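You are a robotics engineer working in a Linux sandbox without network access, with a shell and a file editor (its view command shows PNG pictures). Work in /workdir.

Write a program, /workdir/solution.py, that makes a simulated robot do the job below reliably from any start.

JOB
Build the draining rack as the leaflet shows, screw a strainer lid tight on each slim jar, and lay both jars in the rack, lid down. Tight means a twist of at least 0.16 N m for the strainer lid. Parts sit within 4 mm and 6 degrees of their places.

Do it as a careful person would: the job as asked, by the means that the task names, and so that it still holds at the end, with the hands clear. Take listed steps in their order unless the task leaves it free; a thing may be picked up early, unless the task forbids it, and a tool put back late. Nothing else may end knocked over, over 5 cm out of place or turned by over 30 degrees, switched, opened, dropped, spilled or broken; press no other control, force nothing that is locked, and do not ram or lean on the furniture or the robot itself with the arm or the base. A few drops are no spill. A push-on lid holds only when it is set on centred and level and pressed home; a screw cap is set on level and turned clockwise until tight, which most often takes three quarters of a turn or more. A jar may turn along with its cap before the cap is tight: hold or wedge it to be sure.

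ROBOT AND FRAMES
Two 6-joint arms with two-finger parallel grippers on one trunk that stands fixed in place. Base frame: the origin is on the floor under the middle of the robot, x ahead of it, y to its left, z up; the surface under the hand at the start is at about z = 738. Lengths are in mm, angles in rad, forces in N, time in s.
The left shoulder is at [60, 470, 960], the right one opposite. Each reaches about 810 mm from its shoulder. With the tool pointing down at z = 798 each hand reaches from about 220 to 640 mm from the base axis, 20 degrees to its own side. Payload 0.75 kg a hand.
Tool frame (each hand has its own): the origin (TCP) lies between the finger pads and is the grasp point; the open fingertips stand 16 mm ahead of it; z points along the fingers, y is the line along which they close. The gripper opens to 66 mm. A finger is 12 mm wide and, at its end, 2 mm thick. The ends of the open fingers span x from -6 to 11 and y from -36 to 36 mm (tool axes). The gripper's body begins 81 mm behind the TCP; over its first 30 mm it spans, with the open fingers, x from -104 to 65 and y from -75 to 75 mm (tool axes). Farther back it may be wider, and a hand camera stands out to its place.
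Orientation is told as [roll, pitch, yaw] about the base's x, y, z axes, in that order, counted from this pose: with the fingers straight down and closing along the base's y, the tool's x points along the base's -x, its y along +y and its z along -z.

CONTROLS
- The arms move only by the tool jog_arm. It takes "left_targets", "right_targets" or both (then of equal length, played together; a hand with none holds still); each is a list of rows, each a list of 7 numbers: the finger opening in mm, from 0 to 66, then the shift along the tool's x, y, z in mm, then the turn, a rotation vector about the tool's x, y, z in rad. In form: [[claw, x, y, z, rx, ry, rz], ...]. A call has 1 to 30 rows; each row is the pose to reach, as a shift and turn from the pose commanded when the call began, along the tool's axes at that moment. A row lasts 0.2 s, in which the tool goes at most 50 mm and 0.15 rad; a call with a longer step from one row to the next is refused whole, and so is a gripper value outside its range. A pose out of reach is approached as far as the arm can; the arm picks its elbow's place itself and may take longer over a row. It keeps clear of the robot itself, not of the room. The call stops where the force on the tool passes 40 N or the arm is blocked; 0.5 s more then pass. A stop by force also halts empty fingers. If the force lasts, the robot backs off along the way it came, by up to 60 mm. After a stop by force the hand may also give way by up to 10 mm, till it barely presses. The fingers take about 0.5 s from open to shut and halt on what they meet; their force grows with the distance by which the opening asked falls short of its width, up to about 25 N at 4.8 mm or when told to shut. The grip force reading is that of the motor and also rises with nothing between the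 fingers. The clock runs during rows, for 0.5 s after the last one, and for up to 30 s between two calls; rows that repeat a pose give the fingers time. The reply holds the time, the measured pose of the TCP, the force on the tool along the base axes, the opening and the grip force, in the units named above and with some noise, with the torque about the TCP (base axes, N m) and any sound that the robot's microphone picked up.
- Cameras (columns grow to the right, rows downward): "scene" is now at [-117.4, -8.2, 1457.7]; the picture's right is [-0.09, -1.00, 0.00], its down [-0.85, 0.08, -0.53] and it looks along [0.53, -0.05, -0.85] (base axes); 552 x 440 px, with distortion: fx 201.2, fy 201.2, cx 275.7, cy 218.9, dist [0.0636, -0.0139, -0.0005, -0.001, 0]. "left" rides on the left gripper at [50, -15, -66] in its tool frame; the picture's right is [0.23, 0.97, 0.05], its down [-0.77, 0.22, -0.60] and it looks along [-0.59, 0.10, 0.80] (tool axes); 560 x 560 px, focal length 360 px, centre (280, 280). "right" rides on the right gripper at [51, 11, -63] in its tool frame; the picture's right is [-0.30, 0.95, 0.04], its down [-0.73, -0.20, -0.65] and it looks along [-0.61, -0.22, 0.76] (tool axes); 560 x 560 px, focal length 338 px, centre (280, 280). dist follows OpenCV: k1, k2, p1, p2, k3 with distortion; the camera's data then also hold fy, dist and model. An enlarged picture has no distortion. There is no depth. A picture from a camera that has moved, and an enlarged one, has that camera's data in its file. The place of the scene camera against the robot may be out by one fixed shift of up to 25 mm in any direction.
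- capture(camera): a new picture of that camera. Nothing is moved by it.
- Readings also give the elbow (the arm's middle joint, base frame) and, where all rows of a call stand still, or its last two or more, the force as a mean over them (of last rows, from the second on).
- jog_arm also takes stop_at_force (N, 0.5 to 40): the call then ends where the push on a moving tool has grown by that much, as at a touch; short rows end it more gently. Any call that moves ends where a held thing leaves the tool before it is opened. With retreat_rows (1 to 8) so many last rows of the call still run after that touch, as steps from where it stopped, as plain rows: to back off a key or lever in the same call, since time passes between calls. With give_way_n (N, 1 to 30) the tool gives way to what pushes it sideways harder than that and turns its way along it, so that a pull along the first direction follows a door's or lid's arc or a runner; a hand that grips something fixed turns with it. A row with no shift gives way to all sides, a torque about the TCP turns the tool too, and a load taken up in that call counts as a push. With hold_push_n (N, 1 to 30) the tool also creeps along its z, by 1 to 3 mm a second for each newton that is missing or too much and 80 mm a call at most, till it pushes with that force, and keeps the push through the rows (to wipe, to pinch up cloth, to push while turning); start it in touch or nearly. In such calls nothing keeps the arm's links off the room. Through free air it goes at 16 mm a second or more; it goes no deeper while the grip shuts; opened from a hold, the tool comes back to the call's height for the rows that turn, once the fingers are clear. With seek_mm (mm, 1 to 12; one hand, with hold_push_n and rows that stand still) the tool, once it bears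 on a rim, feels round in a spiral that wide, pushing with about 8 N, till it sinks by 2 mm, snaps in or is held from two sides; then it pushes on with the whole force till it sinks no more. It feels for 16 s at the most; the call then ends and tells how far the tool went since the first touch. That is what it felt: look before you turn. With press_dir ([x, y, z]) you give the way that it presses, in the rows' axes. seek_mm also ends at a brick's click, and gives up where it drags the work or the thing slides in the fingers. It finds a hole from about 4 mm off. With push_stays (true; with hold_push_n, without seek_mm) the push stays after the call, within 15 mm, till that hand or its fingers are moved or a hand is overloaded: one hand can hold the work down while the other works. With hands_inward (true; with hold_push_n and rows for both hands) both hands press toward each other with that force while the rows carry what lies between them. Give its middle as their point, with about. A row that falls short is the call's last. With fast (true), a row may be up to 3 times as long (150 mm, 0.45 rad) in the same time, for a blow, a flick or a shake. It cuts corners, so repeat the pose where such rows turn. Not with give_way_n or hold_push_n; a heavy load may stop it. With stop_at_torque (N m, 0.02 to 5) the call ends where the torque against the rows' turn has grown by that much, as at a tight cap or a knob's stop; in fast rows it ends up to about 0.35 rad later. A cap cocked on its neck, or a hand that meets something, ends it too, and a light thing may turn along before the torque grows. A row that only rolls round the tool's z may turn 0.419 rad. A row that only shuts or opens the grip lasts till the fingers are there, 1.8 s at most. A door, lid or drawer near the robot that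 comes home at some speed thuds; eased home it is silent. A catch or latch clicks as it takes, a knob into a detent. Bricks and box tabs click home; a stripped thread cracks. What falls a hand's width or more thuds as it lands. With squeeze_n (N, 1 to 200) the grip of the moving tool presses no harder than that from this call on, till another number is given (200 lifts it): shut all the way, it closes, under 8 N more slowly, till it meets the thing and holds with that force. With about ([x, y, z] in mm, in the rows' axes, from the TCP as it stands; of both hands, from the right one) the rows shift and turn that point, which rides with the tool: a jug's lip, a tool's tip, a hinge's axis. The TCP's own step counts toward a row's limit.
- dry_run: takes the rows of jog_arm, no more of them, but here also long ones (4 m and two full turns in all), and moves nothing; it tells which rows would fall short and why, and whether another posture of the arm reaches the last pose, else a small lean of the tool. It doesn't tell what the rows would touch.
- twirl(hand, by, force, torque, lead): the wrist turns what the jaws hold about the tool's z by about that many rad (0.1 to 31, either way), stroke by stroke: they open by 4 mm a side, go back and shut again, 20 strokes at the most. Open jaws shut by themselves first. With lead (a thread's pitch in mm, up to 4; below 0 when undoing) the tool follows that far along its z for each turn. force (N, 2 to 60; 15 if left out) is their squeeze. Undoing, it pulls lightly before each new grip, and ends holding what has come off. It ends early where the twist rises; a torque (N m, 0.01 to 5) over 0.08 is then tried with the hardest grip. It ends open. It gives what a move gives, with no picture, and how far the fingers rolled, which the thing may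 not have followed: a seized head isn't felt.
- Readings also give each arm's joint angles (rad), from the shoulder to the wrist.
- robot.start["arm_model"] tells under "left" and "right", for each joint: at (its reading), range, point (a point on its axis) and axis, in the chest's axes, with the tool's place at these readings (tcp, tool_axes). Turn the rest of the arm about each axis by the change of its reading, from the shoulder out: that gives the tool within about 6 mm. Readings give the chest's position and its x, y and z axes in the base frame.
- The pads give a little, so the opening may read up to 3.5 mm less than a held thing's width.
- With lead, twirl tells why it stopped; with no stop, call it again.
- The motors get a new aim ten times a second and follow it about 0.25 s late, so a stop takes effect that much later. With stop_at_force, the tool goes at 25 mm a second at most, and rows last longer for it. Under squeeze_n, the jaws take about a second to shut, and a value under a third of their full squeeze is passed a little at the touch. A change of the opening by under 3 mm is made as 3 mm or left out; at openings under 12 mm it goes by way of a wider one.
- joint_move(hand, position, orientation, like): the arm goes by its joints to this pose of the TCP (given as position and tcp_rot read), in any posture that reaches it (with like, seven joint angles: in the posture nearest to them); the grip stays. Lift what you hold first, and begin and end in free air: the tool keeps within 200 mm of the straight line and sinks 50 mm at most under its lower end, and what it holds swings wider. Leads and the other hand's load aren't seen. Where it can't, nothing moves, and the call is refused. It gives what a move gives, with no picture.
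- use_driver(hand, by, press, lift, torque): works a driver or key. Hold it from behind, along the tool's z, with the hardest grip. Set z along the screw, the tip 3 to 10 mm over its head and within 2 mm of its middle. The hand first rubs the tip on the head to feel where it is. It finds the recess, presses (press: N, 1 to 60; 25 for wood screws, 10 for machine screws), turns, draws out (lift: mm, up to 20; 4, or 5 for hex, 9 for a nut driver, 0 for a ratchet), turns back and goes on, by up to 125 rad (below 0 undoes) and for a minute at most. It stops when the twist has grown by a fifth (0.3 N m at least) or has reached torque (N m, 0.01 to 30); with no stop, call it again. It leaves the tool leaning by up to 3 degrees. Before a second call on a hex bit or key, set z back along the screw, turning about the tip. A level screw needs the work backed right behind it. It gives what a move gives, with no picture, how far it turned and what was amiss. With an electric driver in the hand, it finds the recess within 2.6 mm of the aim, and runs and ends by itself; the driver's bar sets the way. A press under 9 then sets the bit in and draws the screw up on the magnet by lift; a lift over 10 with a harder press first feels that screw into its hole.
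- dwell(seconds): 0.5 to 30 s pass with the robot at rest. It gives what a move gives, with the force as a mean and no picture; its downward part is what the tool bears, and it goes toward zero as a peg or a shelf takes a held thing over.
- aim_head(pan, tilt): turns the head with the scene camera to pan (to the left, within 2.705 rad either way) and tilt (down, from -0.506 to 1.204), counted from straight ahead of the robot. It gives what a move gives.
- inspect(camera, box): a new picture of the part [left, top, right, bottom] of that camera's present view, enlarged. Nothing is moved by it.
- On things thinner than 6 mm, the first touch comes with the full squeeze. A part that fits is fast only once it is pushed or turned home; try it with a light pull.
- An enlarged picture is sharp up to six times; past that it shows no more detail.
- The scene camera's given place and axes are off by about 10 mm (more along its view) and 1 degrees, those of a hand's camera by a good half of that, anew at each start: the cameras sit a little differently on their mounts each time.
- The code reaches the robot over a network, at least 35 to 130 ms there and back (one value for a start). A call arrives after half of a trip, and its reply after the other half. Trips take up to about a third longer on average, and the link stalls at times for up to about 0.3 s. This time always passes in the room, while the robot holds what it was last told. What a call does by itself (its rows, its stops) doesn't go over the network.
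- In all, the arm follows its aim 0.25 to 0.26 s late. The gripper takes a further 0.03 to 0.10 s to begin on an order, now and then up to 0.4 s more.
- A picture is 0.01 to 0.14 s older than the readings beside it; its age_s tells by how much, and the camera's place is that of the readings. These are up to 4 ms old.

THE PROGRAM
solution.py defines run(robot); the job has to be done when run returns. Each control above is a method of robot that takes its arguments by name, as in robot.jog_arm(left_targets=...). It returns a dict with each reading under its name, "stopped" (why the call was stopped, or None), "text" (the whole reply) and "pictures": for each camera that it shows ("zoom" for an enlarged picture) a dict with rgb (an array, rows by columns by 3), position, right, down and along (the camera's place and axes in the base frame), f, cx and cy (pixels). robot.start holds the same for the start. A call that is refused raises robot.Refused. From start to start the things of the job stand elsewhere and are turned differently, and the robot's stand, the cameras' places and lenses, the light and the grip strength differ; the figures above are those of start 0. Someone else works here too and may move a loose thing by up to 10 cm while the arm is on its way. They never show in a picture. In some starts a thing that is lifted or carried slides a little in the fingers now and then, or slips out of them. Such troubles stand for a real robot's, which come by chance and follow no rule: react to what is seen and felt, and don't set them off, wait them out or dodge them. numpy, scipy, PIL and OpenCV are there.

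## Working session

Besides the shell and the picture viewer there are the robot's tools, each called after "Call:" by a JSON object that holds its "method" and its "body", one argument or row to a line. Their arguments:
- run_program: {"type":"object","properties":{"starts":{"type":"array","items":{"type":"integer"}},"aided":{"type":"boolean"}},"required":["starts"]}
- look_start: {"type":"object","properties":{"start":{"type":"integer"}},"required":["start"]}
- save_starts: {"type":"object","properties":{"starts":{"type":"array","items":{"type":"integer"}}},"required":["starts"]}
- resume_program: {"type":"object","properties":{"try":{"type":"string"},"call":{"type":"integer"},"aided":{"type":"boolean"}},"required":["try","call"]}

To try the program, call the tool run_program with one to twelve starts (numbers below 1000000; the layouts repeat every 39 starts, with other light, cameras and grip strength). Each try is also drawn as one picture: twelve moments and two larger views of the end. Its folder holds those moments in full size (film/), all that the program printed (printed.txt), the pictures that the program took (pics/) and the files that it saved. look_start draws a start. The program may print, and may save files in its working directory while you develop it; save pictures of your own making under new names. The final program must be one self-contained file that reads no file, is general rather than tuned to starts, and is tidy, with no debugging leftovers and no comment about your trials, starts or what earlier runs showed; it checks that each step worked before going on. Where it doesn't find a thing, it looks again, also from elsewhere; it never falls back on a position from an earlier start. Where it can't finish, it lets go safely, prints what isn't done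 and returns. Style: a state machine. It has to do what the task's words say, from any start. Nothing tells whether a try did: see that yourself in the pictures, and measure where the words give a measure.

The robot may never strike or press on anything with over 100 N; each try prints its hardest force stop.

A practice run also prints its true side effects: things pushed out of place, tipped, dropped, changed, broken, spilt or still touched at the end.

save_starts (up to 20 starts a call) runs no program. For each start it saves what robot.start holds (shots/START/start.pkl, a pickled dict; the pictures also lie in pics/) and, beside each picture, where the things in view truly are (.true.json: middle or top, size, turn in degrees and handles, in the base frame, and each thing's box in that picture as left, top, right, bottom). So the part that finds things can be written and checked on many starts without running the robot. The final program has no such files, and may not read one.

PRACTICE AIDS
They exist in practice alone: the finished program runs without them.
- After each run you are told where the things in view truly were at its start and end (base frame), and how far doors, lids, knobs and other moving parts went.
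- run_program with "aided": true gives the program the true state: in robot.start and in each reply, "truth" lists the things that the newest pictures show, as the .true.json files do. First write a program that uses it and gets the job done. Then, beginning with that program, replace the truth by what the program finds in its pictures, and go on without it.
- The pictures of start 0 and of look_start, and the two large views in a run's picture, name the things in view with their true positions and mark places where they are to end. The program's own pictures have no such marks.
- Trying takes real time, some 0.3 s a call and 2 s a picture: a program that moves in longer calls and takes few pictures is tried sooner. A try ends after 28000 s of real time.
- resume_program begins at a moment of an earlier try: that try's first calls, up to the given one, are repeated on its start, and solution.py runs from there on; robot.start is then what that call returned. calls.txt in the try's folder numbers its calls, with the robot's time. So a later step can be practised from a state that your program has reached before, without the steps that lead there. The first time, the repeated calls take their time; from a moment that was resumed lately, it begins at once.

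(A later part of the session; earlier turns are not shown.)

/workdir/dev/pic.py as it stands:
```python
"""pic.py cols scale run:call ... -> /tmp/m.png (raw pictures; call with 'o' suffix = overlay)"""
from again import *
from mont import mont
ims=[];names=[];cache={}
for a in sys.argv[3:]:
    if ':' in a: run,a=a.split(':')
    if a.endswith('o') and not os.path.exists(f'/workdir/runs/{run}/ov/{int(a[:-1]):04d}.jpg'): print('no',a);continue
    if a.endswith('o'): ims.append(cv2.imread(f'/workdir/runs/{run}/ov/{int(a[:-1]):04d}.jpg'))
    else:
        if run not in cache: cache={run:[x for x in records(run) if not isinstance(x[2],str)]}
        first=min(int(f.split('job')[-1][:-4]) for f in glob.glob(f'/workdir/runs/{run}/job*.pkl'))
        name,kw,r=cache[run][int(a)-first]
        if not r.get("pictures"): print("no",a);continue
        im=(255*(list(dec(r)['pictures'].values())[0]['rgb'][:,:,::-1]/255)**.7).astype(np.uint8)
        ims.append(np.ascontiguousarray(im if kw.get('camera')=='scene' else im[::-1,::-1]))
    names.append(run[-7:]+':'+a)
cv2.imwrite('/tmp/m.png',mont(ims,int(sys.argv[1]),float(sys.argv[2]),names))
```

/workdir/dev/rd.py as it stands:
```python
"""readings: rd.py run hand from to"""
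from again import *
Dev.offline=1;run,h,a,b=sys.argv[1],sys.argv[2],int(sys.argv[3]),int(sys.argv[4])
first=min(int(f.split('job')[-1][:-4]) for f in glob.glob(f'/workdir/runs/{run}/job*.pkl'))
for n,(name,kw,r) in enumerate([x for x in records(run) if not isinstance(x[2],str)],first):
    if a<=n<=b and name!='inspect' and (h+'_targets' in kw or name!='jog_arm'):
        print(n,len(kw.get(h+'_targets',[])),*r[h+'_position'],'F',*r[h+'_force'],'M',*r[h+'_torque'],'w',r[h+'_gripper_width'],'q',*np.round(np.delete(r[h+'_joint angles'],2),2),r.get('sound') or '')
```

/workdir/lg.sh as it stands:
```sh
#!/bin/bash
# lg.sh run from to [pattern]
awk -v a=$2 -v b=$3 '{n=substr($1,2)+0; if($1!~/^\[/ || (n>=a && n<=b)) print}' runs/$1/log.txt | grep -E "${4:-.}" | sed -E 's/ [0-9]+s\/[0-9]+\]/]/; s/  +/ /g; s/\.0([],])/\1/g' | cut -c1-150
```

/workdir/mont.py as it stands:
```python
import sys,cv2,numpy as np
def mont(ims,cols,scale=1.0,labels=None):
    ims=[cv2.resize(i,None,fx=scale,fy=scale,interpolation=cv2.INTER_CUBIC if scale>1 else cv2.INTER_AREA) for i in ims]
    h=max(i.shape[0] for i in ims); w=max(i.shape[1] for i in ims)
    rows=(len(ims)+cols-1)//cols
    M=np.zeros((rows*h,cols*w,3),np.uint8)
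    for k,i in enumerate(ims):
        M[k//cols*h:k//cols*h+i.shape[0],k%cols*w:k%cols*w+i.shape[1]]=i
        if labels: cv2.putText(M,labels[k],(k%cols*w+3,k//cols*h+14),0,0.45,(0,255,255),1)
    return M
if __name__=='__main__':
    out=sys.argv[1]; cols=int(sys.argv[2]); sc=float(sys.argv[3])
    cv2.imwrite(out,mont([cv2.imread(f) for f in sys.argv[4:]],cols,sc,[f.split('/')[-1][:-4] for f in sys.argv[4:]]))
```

Call:
{"method": "run_program", "body": {
  "starts": [0,1,3,6,7,9],
  "aided": true
}}

```text
start 0: the program ran to its end; ended at 1941 s after 1272 calls; force stops 0; side effects: dr jar1 is still touched; picture: runs/022_start0/film.png
truly, at the start (base frame, mm): rack base middle [529.0, -7.0, 748.0], turned -89.0 degrees; rack rail middle [496.0, 246.0, 765.0], turned -2.0 degrees; rack rail middle [551.0, 244.0, 765.0], turned -2.0 degrees; rack rail middle [606.0, 242.0, 765.0], turned -2.0 degrees; rack side middle [546.0, -400.0, 797.0], turned 92.0 degrees; slim jar middle [590.0, -212.0, 800.0], turned -135.0 degrees; rack side middle [560.0, -434.0, 797.0], turned 92.0 degrees; slim jar middle [588.0, -316.0, 800.0], turned -58.0 degrees; strainer lid middle [486.0, -209.0, 754.0], turned -109.0 degrees; strainer lid middle [500.0, -322.0, 754.0], turned -127.0 degrees; jar board middle [555.0, -320.0, 749.0], turned -88.0 degrees; rail board middle [551.0, 244.0, 752.0], turned -92.0 degrees
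truly, at the end (base frame, mm): rack base middle [286.0, -50.0, 748.0], turned 94.0 degrees; rack rail middle [321.0, -49.0, 784.0], turned 4.0 degrees; rack rail middle [268.0, -52.0, 801.0], turned 4.0 degrees; rack rail middle [233.0, -57.0, 836.0], turned 5.0 degrees; rack side middle [273.0, 38.0, 795.0], turned 94.0 degrees; slim jar middle [444.0, -80.0, 792.0], turned 142.0 degrees; rack side middle [286.0, -141.0, 795.0], turned 94.0 degrees; slim jar middle [290.0, 469.0, 1025.0], turned -167.0 degrees; strainer lid middle [287.0, 470.0, 975.0], turned -180.0 degrees; strainer lid middle [444.0, -80.0, 847.0], turned -33.0 degrees; jar board middle [556.0, -320.0, 749.0], turned -88.0 degrees; rail board middle [553.0, 244.0, 752.0], turned -92.0 degrees
slot_side: dropped on purpose
slot_side: dropped on purpose
slot_side: stopped in row 17 (left hand): the held thing left the tool; the commanded pose is now the measured one
lay_rail: dropped on purpose
lay_rail: dropped on purpose
lay_rail: dropped on purpose
stand_jar: dropped on purpose
take_lid: dropped on purpose
take_jar: dropped on purpose
set_lid: dropped on purpose
take_lid: the lid is not where it was
stand_jar: something is in the way of the right hand
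stand_jar: something is in the way of the right hand
stand_jar: something is in the way of the right hand
stand_jar: something is in the way of the right hand
put_down: the lid is not where the hand should have it
put_down: the lid is not where the hand should have it
put_down: the lid is not where the hand should have it
put_down: the lid is not where the hand should have it
put_down: the lid is not where the hand should have it
put_down: the lid is not where the hand should have it
put_down: the lid is not where the hand should have it
put_down: the lid is not where the hand should have it
put_down: the lid is not where the hand should have it
put_down: the lid is not where the hand should have it
put_down: the lid is not where the hand should have it
put_down: the lid is not where the hand should have it
put_down: the lid is not where the hand should have it
put_down: the lid is not where the hand should have it
put_down: the lid is not where the hand should have it
Not done: lids, jars

start 1: the program ran to its end; ended at 402 s after 281 calls; force stops 0; side effects: none; picture: runs/022_start1/film.png
truly, at the start (base frame, mm): rack base middle [510.0, -45.0, 751.0], turned 173.0 degrees; rack rail middle [461.0, 211.0, 768.0], turned -9.0 degrees; rack rail middle [516.0, 203.0, 768.0], turned -23.0 degrees; rack rail middle [570.0, 195.0, 768.0], turned -9.0 degrees; rack side middle [492.0, -432.0, 800.0], turned 85.0 degrees; slim jar middle [536.0, -263.0, 803.0], turned -91.0 degrees; rack side middle [489.0, -477.0, 800.0], turned 85.0 degrees; slim jar middle [543.0, -384.0, 803.0], turned 131.0 degrees; strainer lid middle [450.0, -276.0, 757.0], turned 179.0 degrees; strainer lid middle [437.0, -377.0, 757.0], turned -95.0 degrees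; jar board middle [498.0, -363.0, 752.0], turned -95.0 degrees; rail board middle [515.0, 203.0, 755.0], turned -99.0 degrees
truly, at the end (base frame, mm): rack base middle [301.0, -50.0, 751.0], turned 89.0 degrees; rack rail middle [461.0, 211.0, 768.0], turned -9.0 degrees; rack rail middle [516.0, 203.0, 768.0], turned -23.0 degrees; rack rail middle [570.0, 195.0, 768.0], turned -9.0 degrees; rack side middle [496.0, -412.0, 800.0], turned 87.0 degrees; slim jar middle [536.0, -263.0, 803.0], turned -91.0 degrees; rack side middle [293.0, -140.0, 798.0], turned 89.0 degrees; slim jar middle [543.0, -384.0, 803.0], turned 131.0 degrees; strainer lid middle [450.0, -275.0, 757.0], turned 179.0 degrees; strainer lid middle [437.0, -377.0, 757.0], turned -95.0 degrees; jar board middle [498.0, -362.0, 752.0], turned -95.0 degrees; rail board middle [515.0, 203.0, 755.0], turned -99.0 degrees
slot_side: dropped on purpose
slot_side: dropped on purpose
take_side: no hand gets at the side
take_side: no hand gets at the side
take_side: no hand gets at the side
take_side: no hand gets at the side
take_side: no hand gets at the side
take_side: no hand gets at the side
take_side: no hand gets at the side
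take_side: no hand gets at the side
take_side: no hand gets at the side
take_side: no hand gets at the side
take_side: no hand gets at the side
take_side: no hand gets at the side
Not done: sides, rails, lids, jars

start 3: the program ran to its end; ended at 1695 s after 1128 calls; force stops 0; side effects: none; picture: runs/022_start3/film.png
truly, at the start (base frame, mm): rack base middle [534.0, -78.0, 751.0], turned 0.0 degrees; rack rail middle [484.0, 236.0, 768.0], turned -4.0 degrees; rack rail middle [539.0, 232.0, 768.0], turned -4.0 degrees; rack rail middle [594.0, 229.0, 768.0], turned -4.0 degrees; rack side middle [525.0, -392.0, 801.0], turned 98.0 degrees; slim jar middle [525.0, -228.0, 803.0], turned 97.0 degrees; rack side middle [507.0, -441.0, 801.0], turned 93.0 degrees; slim jar middle [547.0, -304.0, 803.0], turned -164.0 degrees; strainer lid middle [430.0, -250.0, 757.0], turned 166.0 degrees; strainer lid middle [456.0, -331.0, 757.0], turned -92.0 degrees; jar board middle [497.0, -340.0, 752.0], turned -83.0 degrees
truly, at the end (base frame, mm): rack base middle [296.0, -50.0, 751.0], turned 92.0 degrees; rack rail middle [332.0, -48.0, 788.0], turned 2.0 degrees; rack rail middle [279.0, -50.0, 805.0], turned -178.0 degrees; rack rail middle [243.0, -51.0, 840.0], turned 2.0 degrees; rack side middle [293.0, -140.0, 799.0], turned 92.0 degrees; slim jar middle [287.0, -11.0, 842.0], turned -71.0 degrees; rack side middle [288.0, 40.0, 799.0], turned 92.0 degrees; slim jar middle [290.0, -89.0, 842.0], turned -104.0 degrees; strainer lid middle [325.0, -88.0, 806.0], turned 43.0 degrees; strainer lid middle [322.0, -10.0, 806.0], turned 48.0 degrees; jar board middle [497.0, -340.0, 752.0], turned -83.0 degrees; rail board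 middle [538.0, 232.0, 755.0], turned -94.0 degrees
take_side: dropped on purpose
slot_side: dropped on purpose
take_side: the side is not where it was
lay_rail: dropped on purpose
lay_rail: dropped on purpose
lay_rail: dropped on purpose
stand_jar: dropped on purpose
set_lid: dropped on purpose
hold_jar: the jar is not where it was
put_jar_aside: dropped on purpose
stand_jar: dropped on purpose
set_lid: dropped on purpose
lay_jar: dropped on purpose
The rack is built, and both jars lie in it with their lids tight.

start 6: the program ran to its end; ended at 1873 s after 1126 calls; force stops 0; side effects: dr rail0 is still touched; picture: runs/022_start6/film.png
truly, at the start (base frame, mm): rack base middle [548.0, -11.0, 752.0], turned 9.0 degrees; rack rail middle [472.0, 274.0, 764.0], turned 157.0 degrees; rack rail middle [550.0, 273.0, 769.0], turned 0.0 degrees; rack rail middle [612.0, 286.0, 764.0], turned 178.0 degrees; rack side middle [586.0, -342.0, 801.0], turned 101.0 degrees; slim jar middle [612.0, -182.0, 804.0], turned -18.0 degrees; rack side middle [606.0, -365.0, 801.0], turned 111.0 degrees; slim jar middle [592.0, -259.0, 804.0], turned -173.0 degrees; strainer lid middle [507.0, -179.0, 758.0], turned 16.0 degrees; strainer lid middle [515.0, -276.0, 758.0], turned 102.0 degrees; jar board middle [572.0, -274.0, 753.0], turned -79.0 degrees; rail board middle [550.0, 273.0, 756.0], turned -90.0 degrees
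truly, at the end (base frame, mm): rack base middle [291.0, -46.0, 752.0], turned 81.0 degrees; rack rail middle [290.0, 474.0, 1014.0], turned -171.0 degrees; rack rail middle [300.0, 400.0, 753.0], turned -117.0 degrees; rack rail middle [362.0, -16.0, 762.0], turned 163.0 degrees; rack side middle [297.0, 44.0, 806.0], turned 81.0 degrees; slim jar middle [612.0, -182.0, 804.0], turned -18.0 degrees; rack side middle [271.0, -137.0, 799.0], turned 81.0 degrees; slim jar middle [592.0, -259.0, 804.0], turned -173.0 degrees; strainer lid middle [507.0, -179.0, 758.0], turned 16.0 degrees; strainer lid middle [515.0, -276.0, 758.0], turned 102.0 degrees; rail board middle [560.0, 271.0, 756.0], turned -91.0 degrees; jar board middle [572.0, -274.0, 753.0], turned -78.0 degrees
take_side: dropped on purpose
slot_side: dropped on purpose
take_rail: dropped on purpose
lay_rail: dropped on purpose
lay_rail: dropped on purpose
lay_rail: the rail is not where the hand should have it
lay_rail: the rail is not where the hand should have it
take_rail: the rail is not where it was
take_rail: the fingers did not close on the rail
take_rail: the fingers did not close on the rail
take_rail: the fingers did not close on the rail
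lay_rail: the rail does not go down into its notches
lay_rail: the rail does not go down into its notches
lay_rail: the rail does not go down into its notches
lay_rail: the rail does not go down into its notches
lay_rail: the rail does not go down into its notches
lay_rail: the rail does not go down into its notches
put_down: there is no place to set the rail down
Not done: rails, lids, jars

start 7: the program ran to its end; ended at 771 s after 437 calls; force stops 0; side effects: dr rail0 on the floor; picture: runs/022_start7/film.png
truly, at the start (base frame, mm): rack base middle [424.0, -46.0, 744.0], turned 180.0 degrees; rack rail middle [510.0, 239.0, 761.0], turned 2.0 degrees; rack rail middle [565.0, 240.0, 761.0], turned 2.0 degrees; rack rail middle [620.0, 242.0, 761.0], turned 2.0 degrees; rack side middle [551.0, -389.0, 794.0], turned 90.0 degrees; slim jar middle [604.0, -214.0, 796.0], turned -103.0 degrees; rack side middle [551.0, -434.0, 794.0], turned 90.0 degrees; slim jar middle [589.0, -305.0, 796.0], turned -4.0 degrees; strainer lid middle [505.0, -247.0, 750.0], turned -131.0 degrees; strainer lid middle [513.0, -332.0, 750.0], turned 21.0 degrees; jar board middle [551.0, -319.0, 745.0], turned -90.0 degrees
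truly, at the end (base frame, mm): rack base middle [289.0, -58.0, 744.0], turned 91.0 degrees; rack rail middle [216.0, 305.0, 5.0], turned -66.0 degrees; rack rail middle [565.0, 240.0, 761.0], turned 2.0 degrees; rack rail middle [620.0, 242.0, 761.0], turned 2.0 degrees; rack side middle [284.0, -148.0, 792.0], turned 91.0 degrees; slim jar middle [604.0, -214.0, 796.0], turned -103.0 degrees; rack side middle [281.0, 32.0, 792.0], turned 91.0 degrees; slim jar middle [589.0, -305.0, 796.0], turned -4.0 degrees; strainer lid middle [505.0, -247.0, 750.0], turned -131.0 degrees; strainer lid middle [513.0, -332.0, 750.0], turned 21.0 degrees; jar board middle [552.0, -319.0, 745.0], turned -90.0 degrees; rail board middle [565.0, 240.0, 748.0], turned -88.0 degrees
slot_side: dropped on purpose
slot_side: dropped on purpose
lay_rail: dropped on purpose
take_rail: no hand gets at the rail
take_rail: no hand gets at the rail
take_rail: no hand gets at the rail
take_rail: no hand gets at the rail
take_rail: no hand gets at the rail
take_rail: no hand gets at the rail
take_rail: no hand gets at the rail
take_rail: no hand gets at the rail
take_rail: no hand gets at the rail
take_rail: no hand gets at the rail
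take_rail: no hand gets at the rail
take_rail: no hand gets at the rail
take_rail: no hand gets at the rail
Not done: rails, lids, jars

start 9: the program ran to its end; ended at 744 s after 466 calls; force stops 0; side effects: none; picture: runs/022_start9/film.png
truly, at the start (base frame, mm): rack base middle [545.0, -9.0, 746.0], turned -9.0 degrees; rack rail middle [470.0, 290.0, 763.0], turned -18.0 degrees; rack rail middle [522.0, 273.0, 763.0], turned -18.0 degrees; rack rail middle [574.0, 256.0, 763.0], turned -18.0 degrees; rack side middle [493.0, -368.0, 795.0], turned 81.0 degrees; slim jar middle [554.0, -223.0, 798.0], turned 28.0 degrees; rack side middle [510.0, -399.0, 795.0], turned 72.0 degrees; slim jar middle [530.0, -309.0, 798.0], turned 133.0 degrees; strainer lid middle [463.0, -189.0, 752.0], turned 101.0 degrees; strainer lid middle [453.0, -269.0, 752.0], turned 24.0 degrees; jar board middle [504.0, -299.0, 747.0], turned -99.0 degrees
truly, at the end (base frame, mm): rack base middle [299.0, -48.0, 746.0], turned 89.0 degrees; rack rail middle [470.0, 289.0, 763.0], turned -18.0 degrees; rack rail middle [522.0, 273.0, 763.0], turned -18.0 degrees; rack rail middle [575.0, 256.0, 763.0], turned -18.0 degrees; rack side middle [295.0, 43.0, 793.0], turned 89.0 degrees; slim jar middle [554.0, -223.0, 798.0], turned 28.0 degrees; rack side middle [358.0, 248.0, 742.0], turned 162.0 degrees; slim jar middle [530.0, -309.0, 798.0], turned 133.0 degrees; strainer lid middle [464.0, -187.0, 752.0], turned 101.0 degrees; strainer lid middle [453.0, -287.0, 752.0], turned 26.0 degrees; jar board middle [504.0, -299.0, 747.0], turned -99.0 degrees; rail board middle [522.0, 273.0, 750.0], turned -108.0 degrees
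draw_base: the base is not where it was
slot_side: dropped on purpose
slot_side: dropped on purpose
pass_on: the hands cannot meet
pass_on: the hands cannot meet
pass_on: the hands cannot meet
pass_on: the hands cannot meet
pass_on: the hands cannot meet
pass_on: the hands cannot meet
pass_on: the hands cannot meet
pass_on: the hands cannot meet
pass_on: the hands cannot meet
pass_on: the hands cannot meet
pass_on: the hands cannot meet
pass_on: the hands cannot meet
Not done: sides, rails, lids, jars
```

```bash
cd /workdir && for s in 9 1 7; do echo "== $s"; ./lg.sh 022_start$s 0 2000 'STATE (pass|slot|put|give)|DROPPED|FOUND|GRIP (left|right) (side|rail)|MOVED (side|rail|lid)' | uniq -f1 | head -32 | cut -c1-120; done
```

```text
== 9
[192] GRIP right side [ 505. -404. 57.] [ 0. 29. 79.] z [-0. -0. -1.] w 5 m 9.7
[205] STATE slot_side
[207] DROPPED side [ 412. -235. 211.] 0.0
[211] MOVED side [509, -400, 829] -> [292, -317, 738] 49.0 90
[226] FOUND side [ 288. -320. 1.] tilt 90 ev 694 sh 0.94
[226] GRIP right side [ 489. -372. 58.] [ 0. 22. 64.] z [ 0. 0. -1.] w 5 m 10.0
[239] STATE slot_side
[241] DROPPED side [ 366. -191. 213.] 0.0
[245] MOVED lid [453, -269, 752] -> [453, -282, 752] 22.0 0
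[245] MOVED side [493, -368, 830] -> [405, -185, 761] 54.0 70
[261] FOUND side [ 402. -189. 24.] tilt 69 ev 674 sh 0.83
[261] GRIP right side [ 402. -188. 24.] [ -1. 58. 101.] z [ 0.1 -0. -1. ] w 12 m -8.9
[269] MOVED side [405, -185, 761] -> [405, -187, 760] 54.0 71
[269] MOVED lid [453, -282, 752] -> [453, -285, 752] 24.0 0
[275] STATE pass_on
[280] GRIP left side [447. 29. 300.] [ 0. -30. 46.] z [ 0.8 0.3 -0.5] w 5 m 6.4
[301] STATE slot_side
[343] GRIP right side [ 287. -321. 1.] [13. 58. 94.] z [-0. 0. -1.] w 12 m -14.8
[359] STATE pass_on
[363] GRIP left side [341. 5. 203.] [ 0. -6. 50.] z [ 0.2 -0.2 -1. ] w 5 m 2.8
[380] STATE pass_on
== 1
[116] GRIP right side [ 479. -480. 60.] [ 0. 29. 79.] z [-0. -0. -1.] w 5 m 9.7
[129] STATE slot_side
[137] DROPPED side [ 289. -138. 93.] 4.3
[144] STATE slot_side
[181] GRIP right side [ 483. -436. 57.] [ 0. 22. 64.] z [ 0. 0. -1.] w 5 m 10.0
[197] STATE slot_side
[199] DROPPED side [ 499. -382. 213.] 0.0
[203] MOVED side [492, -432, 835] -> [496, -412, 800] 87.0 10
[218] FOUND side [ 461. -444. 4.] tilt 91 ev 227 sh 0.71
== 7
[112] GRIP right side [ 557. -432. 60.] [ 0. 22. 64.] z [ 0. -0. -1.] w 5 m 10.0
[127] STATE slot_side
[129] DROPPED side [ 317. -154. 215.] 0.0
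[133] MOVED side [552, -434, 829] -> [450, -122, 737] 3.0 90
[148] FOUND side [ 454. -119. 2.] tilt 90 ev 638 sh 0.91
[148] GRIP right side [ 454. -119. 2.] [-13. 40. 65.] z [-0. -0. -1.] w 47 m -13.9
[166] STATE pass_on
[170] GRIP left side [412. 21. 287.] [ 0. 29. 79.] z [ 1. 0. -0.] w 5 m 9.7
[188] STATE slot_side
[226] GRIP right side [ 557. -387. 55.] [ 0. 22. 64.] z [-0. 0. -1.] w 5 m 10.0
[242] STATE slot_side
[250] DROPPED side [ 289. -145. 90.] 4.0
[257] STATE slot_side
[295] GRIP left rail [511. 242. 26.] [-3. 0. 1.] z [-0. 0. -1.] w 10 m -0.7
[315] DROPPED rail [459. 95. 99.] 0.0
[321] MOVED rail [513, 239, 794] -> [216, 305, 5] -66.0 90
[336] FOUND rail
[369] FOUND rail [365. -62. -7.] tilt 0 ev 23 sh 0.52
```

```bash
cd /workdir && for s in 0 6 3; do echo "== $s"; ./lg.sh 022_start$s 0 1130 'STATE (pass|put_d|give)|DROPPED|FOUND|MOVED (side|rail|lid|jar|base)|PRINT [a-z_]*: [^d]' | uniq -f1 | head -60 | sed -E 's/MOVED (\w+) \[[^]]*\] ->/ true \1/' | cut -c1-90; done
```

```text
== 0
[145] DROPPED side [ 286. -140. 84.] 4.0
[207] DROPPED side [ 544. -402. 209.] 0.0
[211]  true side [545, -372, 763] 92.0 88
[226] FOUND side [ 542. -375. 25.] tilt 88 ev 747 sh 0.84
[243] STATE pass_on
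[267] PRINT slot_side: stopped in row 17 (left hand): the held thing left the tool; the co
[271]  true side [420, 36, 750] 13.0 89
[286] FOUND side [421. 35. 12.] tilt 88 ev 484 sh 0.85
[304] STATE pass_on
[359]  true side [273, 41, 795] 94.0 3
[388]  true side [274, 39, 795] 94.0 0
[426] DROPPED rail [321. -48. 43.] 5.9
[479] DROPPED rail [494. 130. 67.] 0.0
[485]  true rail [514, 198, 762] -8.0 95
[500] FOUND rail [515. 197. 23.] tilt -4 ev 527 sh 0.74
[560] DROPPED rail [611. 240. 104.] 0.0
[566]  true rail [607, 242, 765] -2.0 90
[581] FOUND rail [608. 242. 28.] tilt 0 ev 696 sh 0.76
[642] DROPPED jar [ 588. -316. 148.] 0.0
[646]  true jar [589, -314, 800] -59.0 0
[661] FOUND jar [ 588. -316. 59.] tilt 0 ev 520 sh 0.87
[687]  true jar [438, -85, 792] -59.0 0
[717] DROPPED lid [ 488. -210. 53.] 0.0
[725]  true lid [490, -208, 754] -110.0 0
[741] FOUND lid [ 488. -209. 15.] tilt 0 ev 585 sh 0.94
[838]  true jar [372, -230, 792] -57.0 0
[838]  true lid [372, -230, 842] -44.0 0
[855] DROPPED jar [ 589. -216. 78.] 55.3
[869]  true jar [443, -87, 792] -135.0 0
[905] DROPPED lid [442. -87. 148.] 0.0
[911]  true lid [443, -87, 847] 50.0 0
[931] FOUND lid [444. -87. 108.] tilt 2 ev 373 sh 0.92
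[946]  true lid [442, -87, 856] 50.0 0
[950]  true lid [417, -21, 860] -35.0 1
[955]  true jar [420, -24, 792] 142.0 0
[955]  true lid [420, -24, 847] -34.0 0
[960] PRINT take_lid: the lid is not where it was
[979] FOUND lid [420. -24. 108.] tilt 3 ev 466 sh 0.92
[995]  true lid [419, -25, 856] -34.0 0
[998]  true lid [423, -82, 857] -22.0 4
[1003]  true jar [425, -74, 792] 153.0 0
[1003]  true lid [425, -74, 847] -23.0 0
[1019] FOUND lid [425. -76. 109.] tilt 1 ev 577 sh 0.93
[1032]  true lid [425, -74, 855] -22.0 0
[1033] PRINT stand_jar: something is in the way of the right hand
[1037]  true lid [424, -75, 881] -22.0 1
[1039] PRINT stand_jar: something is in the way of the right hand
[1043]  true lid [423, -76, 906] -23.0 1
[1045] PRINT stand_jar: something is in the way of the right hand
[1049]  true lid [423, -76, 931] -22.0 1
[1051] PRINT stand_jar: something is in the way of the right hand
[1055]  true lid [422, -78, 957] -23.0 2
[1060]  true lid [303, -462, 1035] -42.0 20
[1071]  true lid [348, -144, 1064] -35.0 17
[1071] FOUND lid [ 370. -230. 105.] tilt 172 ev 208 sh 0.85
[1073]  true lid [438, -90, 857] -34.0 5
[1078]  true jar [444, -80, 792] 142.0 0
[1078]  true lid [444, -80, 847] -33.0 0
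[1094]  true jar [372, -231, 820] -57.0 0
[1095] STATE pass_on
== 6
[140] DROPPED side [ 606. -366. 92.] 3.8
[201] DROPPED side [296. 35. 101.] 3.8
[258] DROPPED rail [549. 271. 59.] 0.0
[279] FOUND rail [548. 271. 26.] tilt -0 ev 577 sh 0.71
[334] MOVED rail board [550, 273, 756] -> [560, 271, 756] -91.0 0
[350] DROPPED rail [282. -54. 62.] 6.1
[405] DROPPED rail [276. -47. 129.] 0.0
[411]  true rail [346, -13, 763] 140.0 94
[426] FOUND rail [346. -13. 21.] tilt -4 ev 207 sh 0.59
[437]  true rail [284, -55, 805] 179.0 90
[444]  true side [301, 44, 799] 81.0 1
[444]  true base [293, -46, 752] 81.0 0
[444]  true side [273, -134, 799] 81.0 0
[450] PRINT lay_rail: the rail is not where the hand should have it
[475]  true side [272, -136, 799] 81.0 3
[475]  true rail [318, -91, 787] 12.0 108
[496] FOUND rail [315. -92. 42.] tilt -17 ev 359 sh 0.63 [347. -17. 20.] tilt 5 ev 206 sh 
[536]  true side [274, -134, 799] 81.0 0
[560]  true side [273, -136, 799] 81.0 2
[583]  true side [273, -134, 799] 81.0 0
[644]  true side [272, -136, 799] 81.0 3
[648]  true side [304, 42, 799] 81.0 0
[648]  true rail [277, -48, 805] 170.0 90
[648]  true rail [332, -54, 795] 142.0 85
[648]  true rail [356, -21, 762] 138.0 93
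[649] PRINT take_rail: the rail is not where it was
[654]  true side [273, -132, 799] 81.0 4
[654]  true rail [329, -49, 788] 171.0 90
[669] FOUND rail [355. -19. 19.] tilt 4 ev 275 sh 0.64
[680]  true rail [275, -46, 805] 171.0 90
[680]  true rail [360, -20, 762] 147.0 93
[685] PRINT take_rail: the fingers did not close on the rail
[690]  true side [301, 43, 799] 81.0 0
[690]  true rail [363, -18, 762] 161.0 93
[707] PRINT take_rail: the fingers did not close on the rail
[712]  true side [271, -131, 799] 81.0 3
[712]  true side [298, 44, 799] 81.0 0
[712]  true rail [326, -47, 788] 171.0 90
[759]  true side [272, -133, 799] 81.0 2
[774]  true rail [273, -49, 805] 171.0 90
[774]  true rail [325, -55, 788] 171.0 90
[774]  true side [298, 41, 799] 81.0 4
[774]  true side [270, -137, 799] 81.0 4
[779] PRINT take_rail: the fingers did not close on the rail
[784]  true side [272, -132, 799] 81.0 3
[784]  true rail [259, -43, 815] 154.0 96
[784]  true side [270, 46, 825] 83.0 33
[784]  true rail [296, -51, 838] 172.0 90
[790]  true side [271, -134, 799] 81.0 0
[790]  true rail [272, -46, 808] 167.0 92
[790]  true side [296, 43, 806] 81.0 7
[790]  true rail [313, 425, 1035] 65.0 90
[801]  true rail [300, 400, 753] -117.0 90
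[801] FOUND rail
[878] FOUND rail [299. 399. 8.] tilt -1 ev 111 sh 0.50
[912]  true side [271, -137, 799] 81.0 4
[925] PRINT lay_rail: the rail does not go down into its notches
[988]  true side [296, 40, 806] 81.0 8
[1000]  true side [297, 43, 806] 81.0 6
[1001] PRINT lay_rail: the rail does not go down into its notches
== 3
[132] DROPPED side [ 523. -394. 92.] 4.0
[195] DROPPED side [285. 37. 213.] 0.0
[199]  true side [256, 60, 764] -84.0 90
[215] FOUND side [252. 61. 23.] tilt 91 ev 663 sh 0.88
[226]  true side [256, 64, 759] -88.0 118
[227] PRINT take_side: the side is not where it was
[232]  true side [249, 62, 761] -88.0 97
[255] STATE pass_on
[330] DROPPED rail [439. 96. 98.] 0.0
[336]  true rail [356, 154, 752] -166.0 90
[351] FOUND rail [352. 154. 12.] tilt 0 ev 349 sh 0.65
[431] DROPPED rail [275. -52. 62.] 6.0
[502] DROPPED rail [238. -53. 98.] 6.0
[559] DROPPED jar [450. -90. 231.] 0.0
[563]  true lid [467, -364, 757] -67.0 0
[563]  true lid [420, -312, 757] 156.0 0
[563]  true jar [400, -173, 770] -35.0 90
[584] FOUND lid [ 416. -314. 15.] tilt 1 ev 600 sh 0.94 [ 463. -366. 15.] tilt 0 ev 539 sh
[592] FOUND jar [ 395. -175. 26.] tilt 90 ev 228 sh 0.64
[616]  true jar [445, -79, 795] 12.0 0
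[652] DROPPED lid [ 428. -287. 166.] 0.0
[658]  true lid [422, -302, 757] 159.0 0
[674] FOUND lid [ 419. -303. 15.] tilt 1 ev 629 sh 0.95
[679] PRINT hold_jar: the jar is not where it was
[684]  true jar [506, -156, 795] 13.0 0
[700] FOUND jar [ 504. -157. 52.] tilt 0 ev 536 sh 0.84
[723]  true jar [452, -76, 795] 13.0 0
[820] DROPPED closed jar [ 311. -229. 58.] 56.8
[834]  true jar [315, -230, 795] 10.0 0
[834]  true lid [315, -230, 845] -134.0 0
[858] DROPPED jar [444. -79. 80.] 55.2
[872]  true jar [449, -78, 795] 97.0 0
[906] DROPPED lid [ 480. -308. 167.] 0.0
[912]  true lid [516, -357, 757] -51.0 0
[928] FOUND lid [ 513. -358. 14.] tilt 1 ev 479 sh 0.94
[1017] DROPPED closed jar [282. -22. 165.] 0.0
[1021]  true lid [325, -49, 807] 42.0 135
[1021]  true jar [290, -50, 843] -75.0 135
[1036] FOUND closed jar [288. -51. 98.] tilt 135 ev 522 sh 0.75
```

```bash
cd /workdir && ./lg.sh 022_start1 199 220 'STATE'; ./lg.sh 022_start6 785 880 'STATE|PRINT'; ./lg.sh 022_start0 905 960 'STATE|LOST|GRIP|SHIFT|REFUT|UNSURE|SLID'; ./py dev/pic.py 4 0.5 022_start1:212 214 216 218o 022_start6:872 874 876 878o
```

```text
[199] STATE recover
[202] STATE check
[205] STATE search
[218] STATE take_side
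[218] STATE recover
[220] STATE check
[788] STATE search
[878] STATE take_rail
[905] STATE recover
[906] LOST lid [441.9 -87.54 876.23]
[910] STATE check
[914] REFUTED jar [('s', 128, 0.3)]
[914] LOST jar [442.43 -87.9 735.14]
[914] STATE search
[922] REFUTED lid [('s', 109, 0.02)]
[931] REFUTED lid [('r', 133, 0.02), ('s', 110, 0.03)]
[931] STATE take_jar
[931] GRIP right jar [443. -88. 53.] [ 0. 0. 77.] z [ 0.2 0.3 -0.9] w 56 m -0.1
[947] STATE stand_jar
[954] STATE check
[957] STATE take_lid
[957] GRIP right lid [443. -88. 109.] [-2. -3. 18.] z [ 0. 0. -1.] w 58 m -0.3
[960] REFUTED lid [('s', 85, 0.0), ('r', 381, 0.02)]
[960] LOST lid [443.34 -87.66 837.16]
[960] STATE recover
```

View /tmp/m.png

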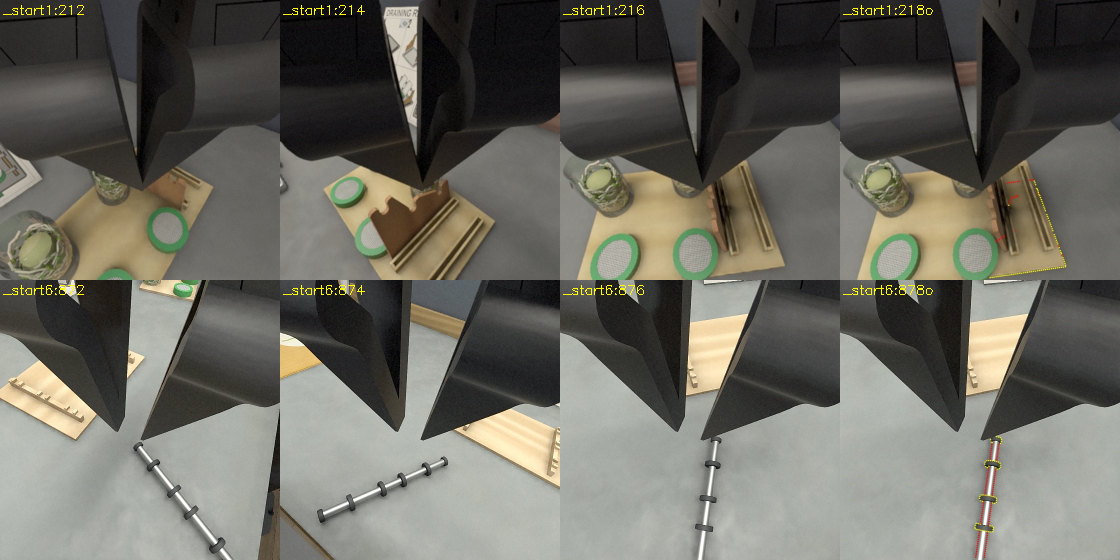

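```bash
cd /workdir && ./lg.sh 022_start0 226 270 'STATE|LOST|GRIP|SHIFT|REFUT|UNSURE|SLID|carried'; ./py dev/rd.py 022_start0 left 258 268 | cut -c1-150; ./py dev/pic.py 4 0.5 022_start0:255o 256o 261o 262o
```

```text
[226] REFUTED side [('r', 41, 0.17), ('s', 93, 0.0)]
[226] STATE take_side
[226] GRIP right side [ 542. -375. 25.] [-6. 40. 56.] z [-0. 0.4 -0.9] w 47 m -12.0
[242] carried side [545, -372, 763] -> [549, -371, 799] 94.0 88
[243] STATE pass_on
[246] carried side [549, -371, 799] -> [407, 17, 1023] 70.0 93
[247] GRIP left side [407. 17. 285.] [ 0. 29. 79.] z [ 0.9 -0.3 0.1] w 5 m 9.7
[265] STATE slot_side
[267] STATE recover
[269] LOST side [294.59 47.45 824.19]
[270] STATE check
259 3 392.8 35.3 993.2 F -1.7 3.5 0.7 M -0.04 -0.08 0.14 w 13.1 q 1.22 0.49 1.87 -2.08 1.18 2.72 
260 3 393.7 34.9 993.1 F -1.7 1.3 0.5 M 0.03 -0.07 0.18 w 4.0 q 1.21 0.49 1.87 -2.09 1.18 2.72 
267 23 253.4 46.0 897.8 F -0.8 2.4 -0.7 M -0.18 -0.05 -0.05 w 0.0 q 1.21 0.45 1.49 -0.17 1.19 1.42 
268 0 253.5 46.0 897.8 F -1.0 2.7 -0.2 M -0.18 -0.03 0.01 w 0.0 q 1.21 0.45 1.49 -0.17 1.19 1.42 
no 256o
no 261o
no 262o
```

View /tmp/m.png

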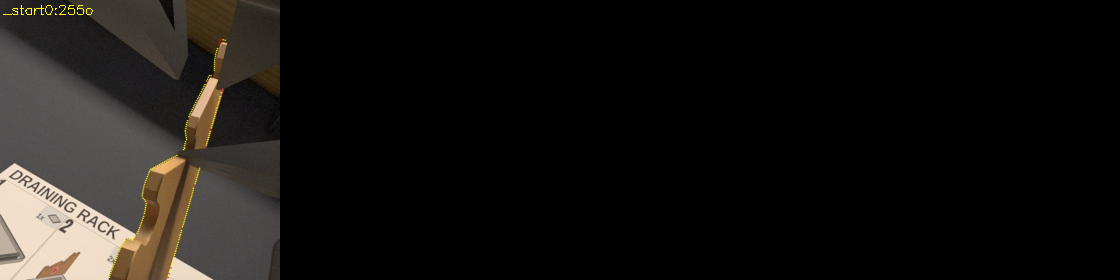

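```bash
cd /workdir && sed -n '258,272p' runs/022_start0/calls.txt | cut -c1-120; ./lg.sh 022_start0 258 271 'match|carried|MOVED' | cut -c1-110; ./py dev/pic.py 4 0.5 022_start0:263 264 265 271
```

```text
258 414.1 s inspect
259 415.6 s jog_arm
260 416.9 s jog_arm
261 418.3 s jog_arm
262 421.2 s jog_arm
263 421.3 s inspect
264 421.4 s inspect
265 421.4 s inspect
266 426.2 s jog_arm
267 430.8 s jog_arm
268 431.9 s dwell
269 432.9 s dwell
270 433.7 s joint_move
271 433.8 s inspect
272 433.9 s inspect
[258] match right side n=216 q=0.89 s=0.6 [-0.11 0. 0.02 0. 0.02 -0.1 ]
[258] match left side n=141 q=0.68 s=0.7 [-0.41 -0.05 -0.37 -0.02 0.11 -0.05]
[258] match left side n=143 q=0.77 s=0.9 [-0.64 0.75 -2.34 1.04 0.2 -0.79]
[258] match right side n=216 q=0.87 s=3.4 [ 0.54 -0.33 2.01 -0.7 -0.24 0.5 ]
[265] match right side n=280 q=0.88 s=1.1 [ 0.4 1.32 -1.78 0.21 0.34 0.56]
[265] match scene side n=128 q=0.81 s=1.1 [ 0.25 -0.26 -0.17 -0.28 -0.15 0.05]
[265] match left side n=123 q=0.77 s=2.0 [ 0.28 0.29 -0.04 0.42 -0.3 0.17]
[271] MOVED side [407, 17, 1023] -> [420, 36, 750] 13.0 89
```

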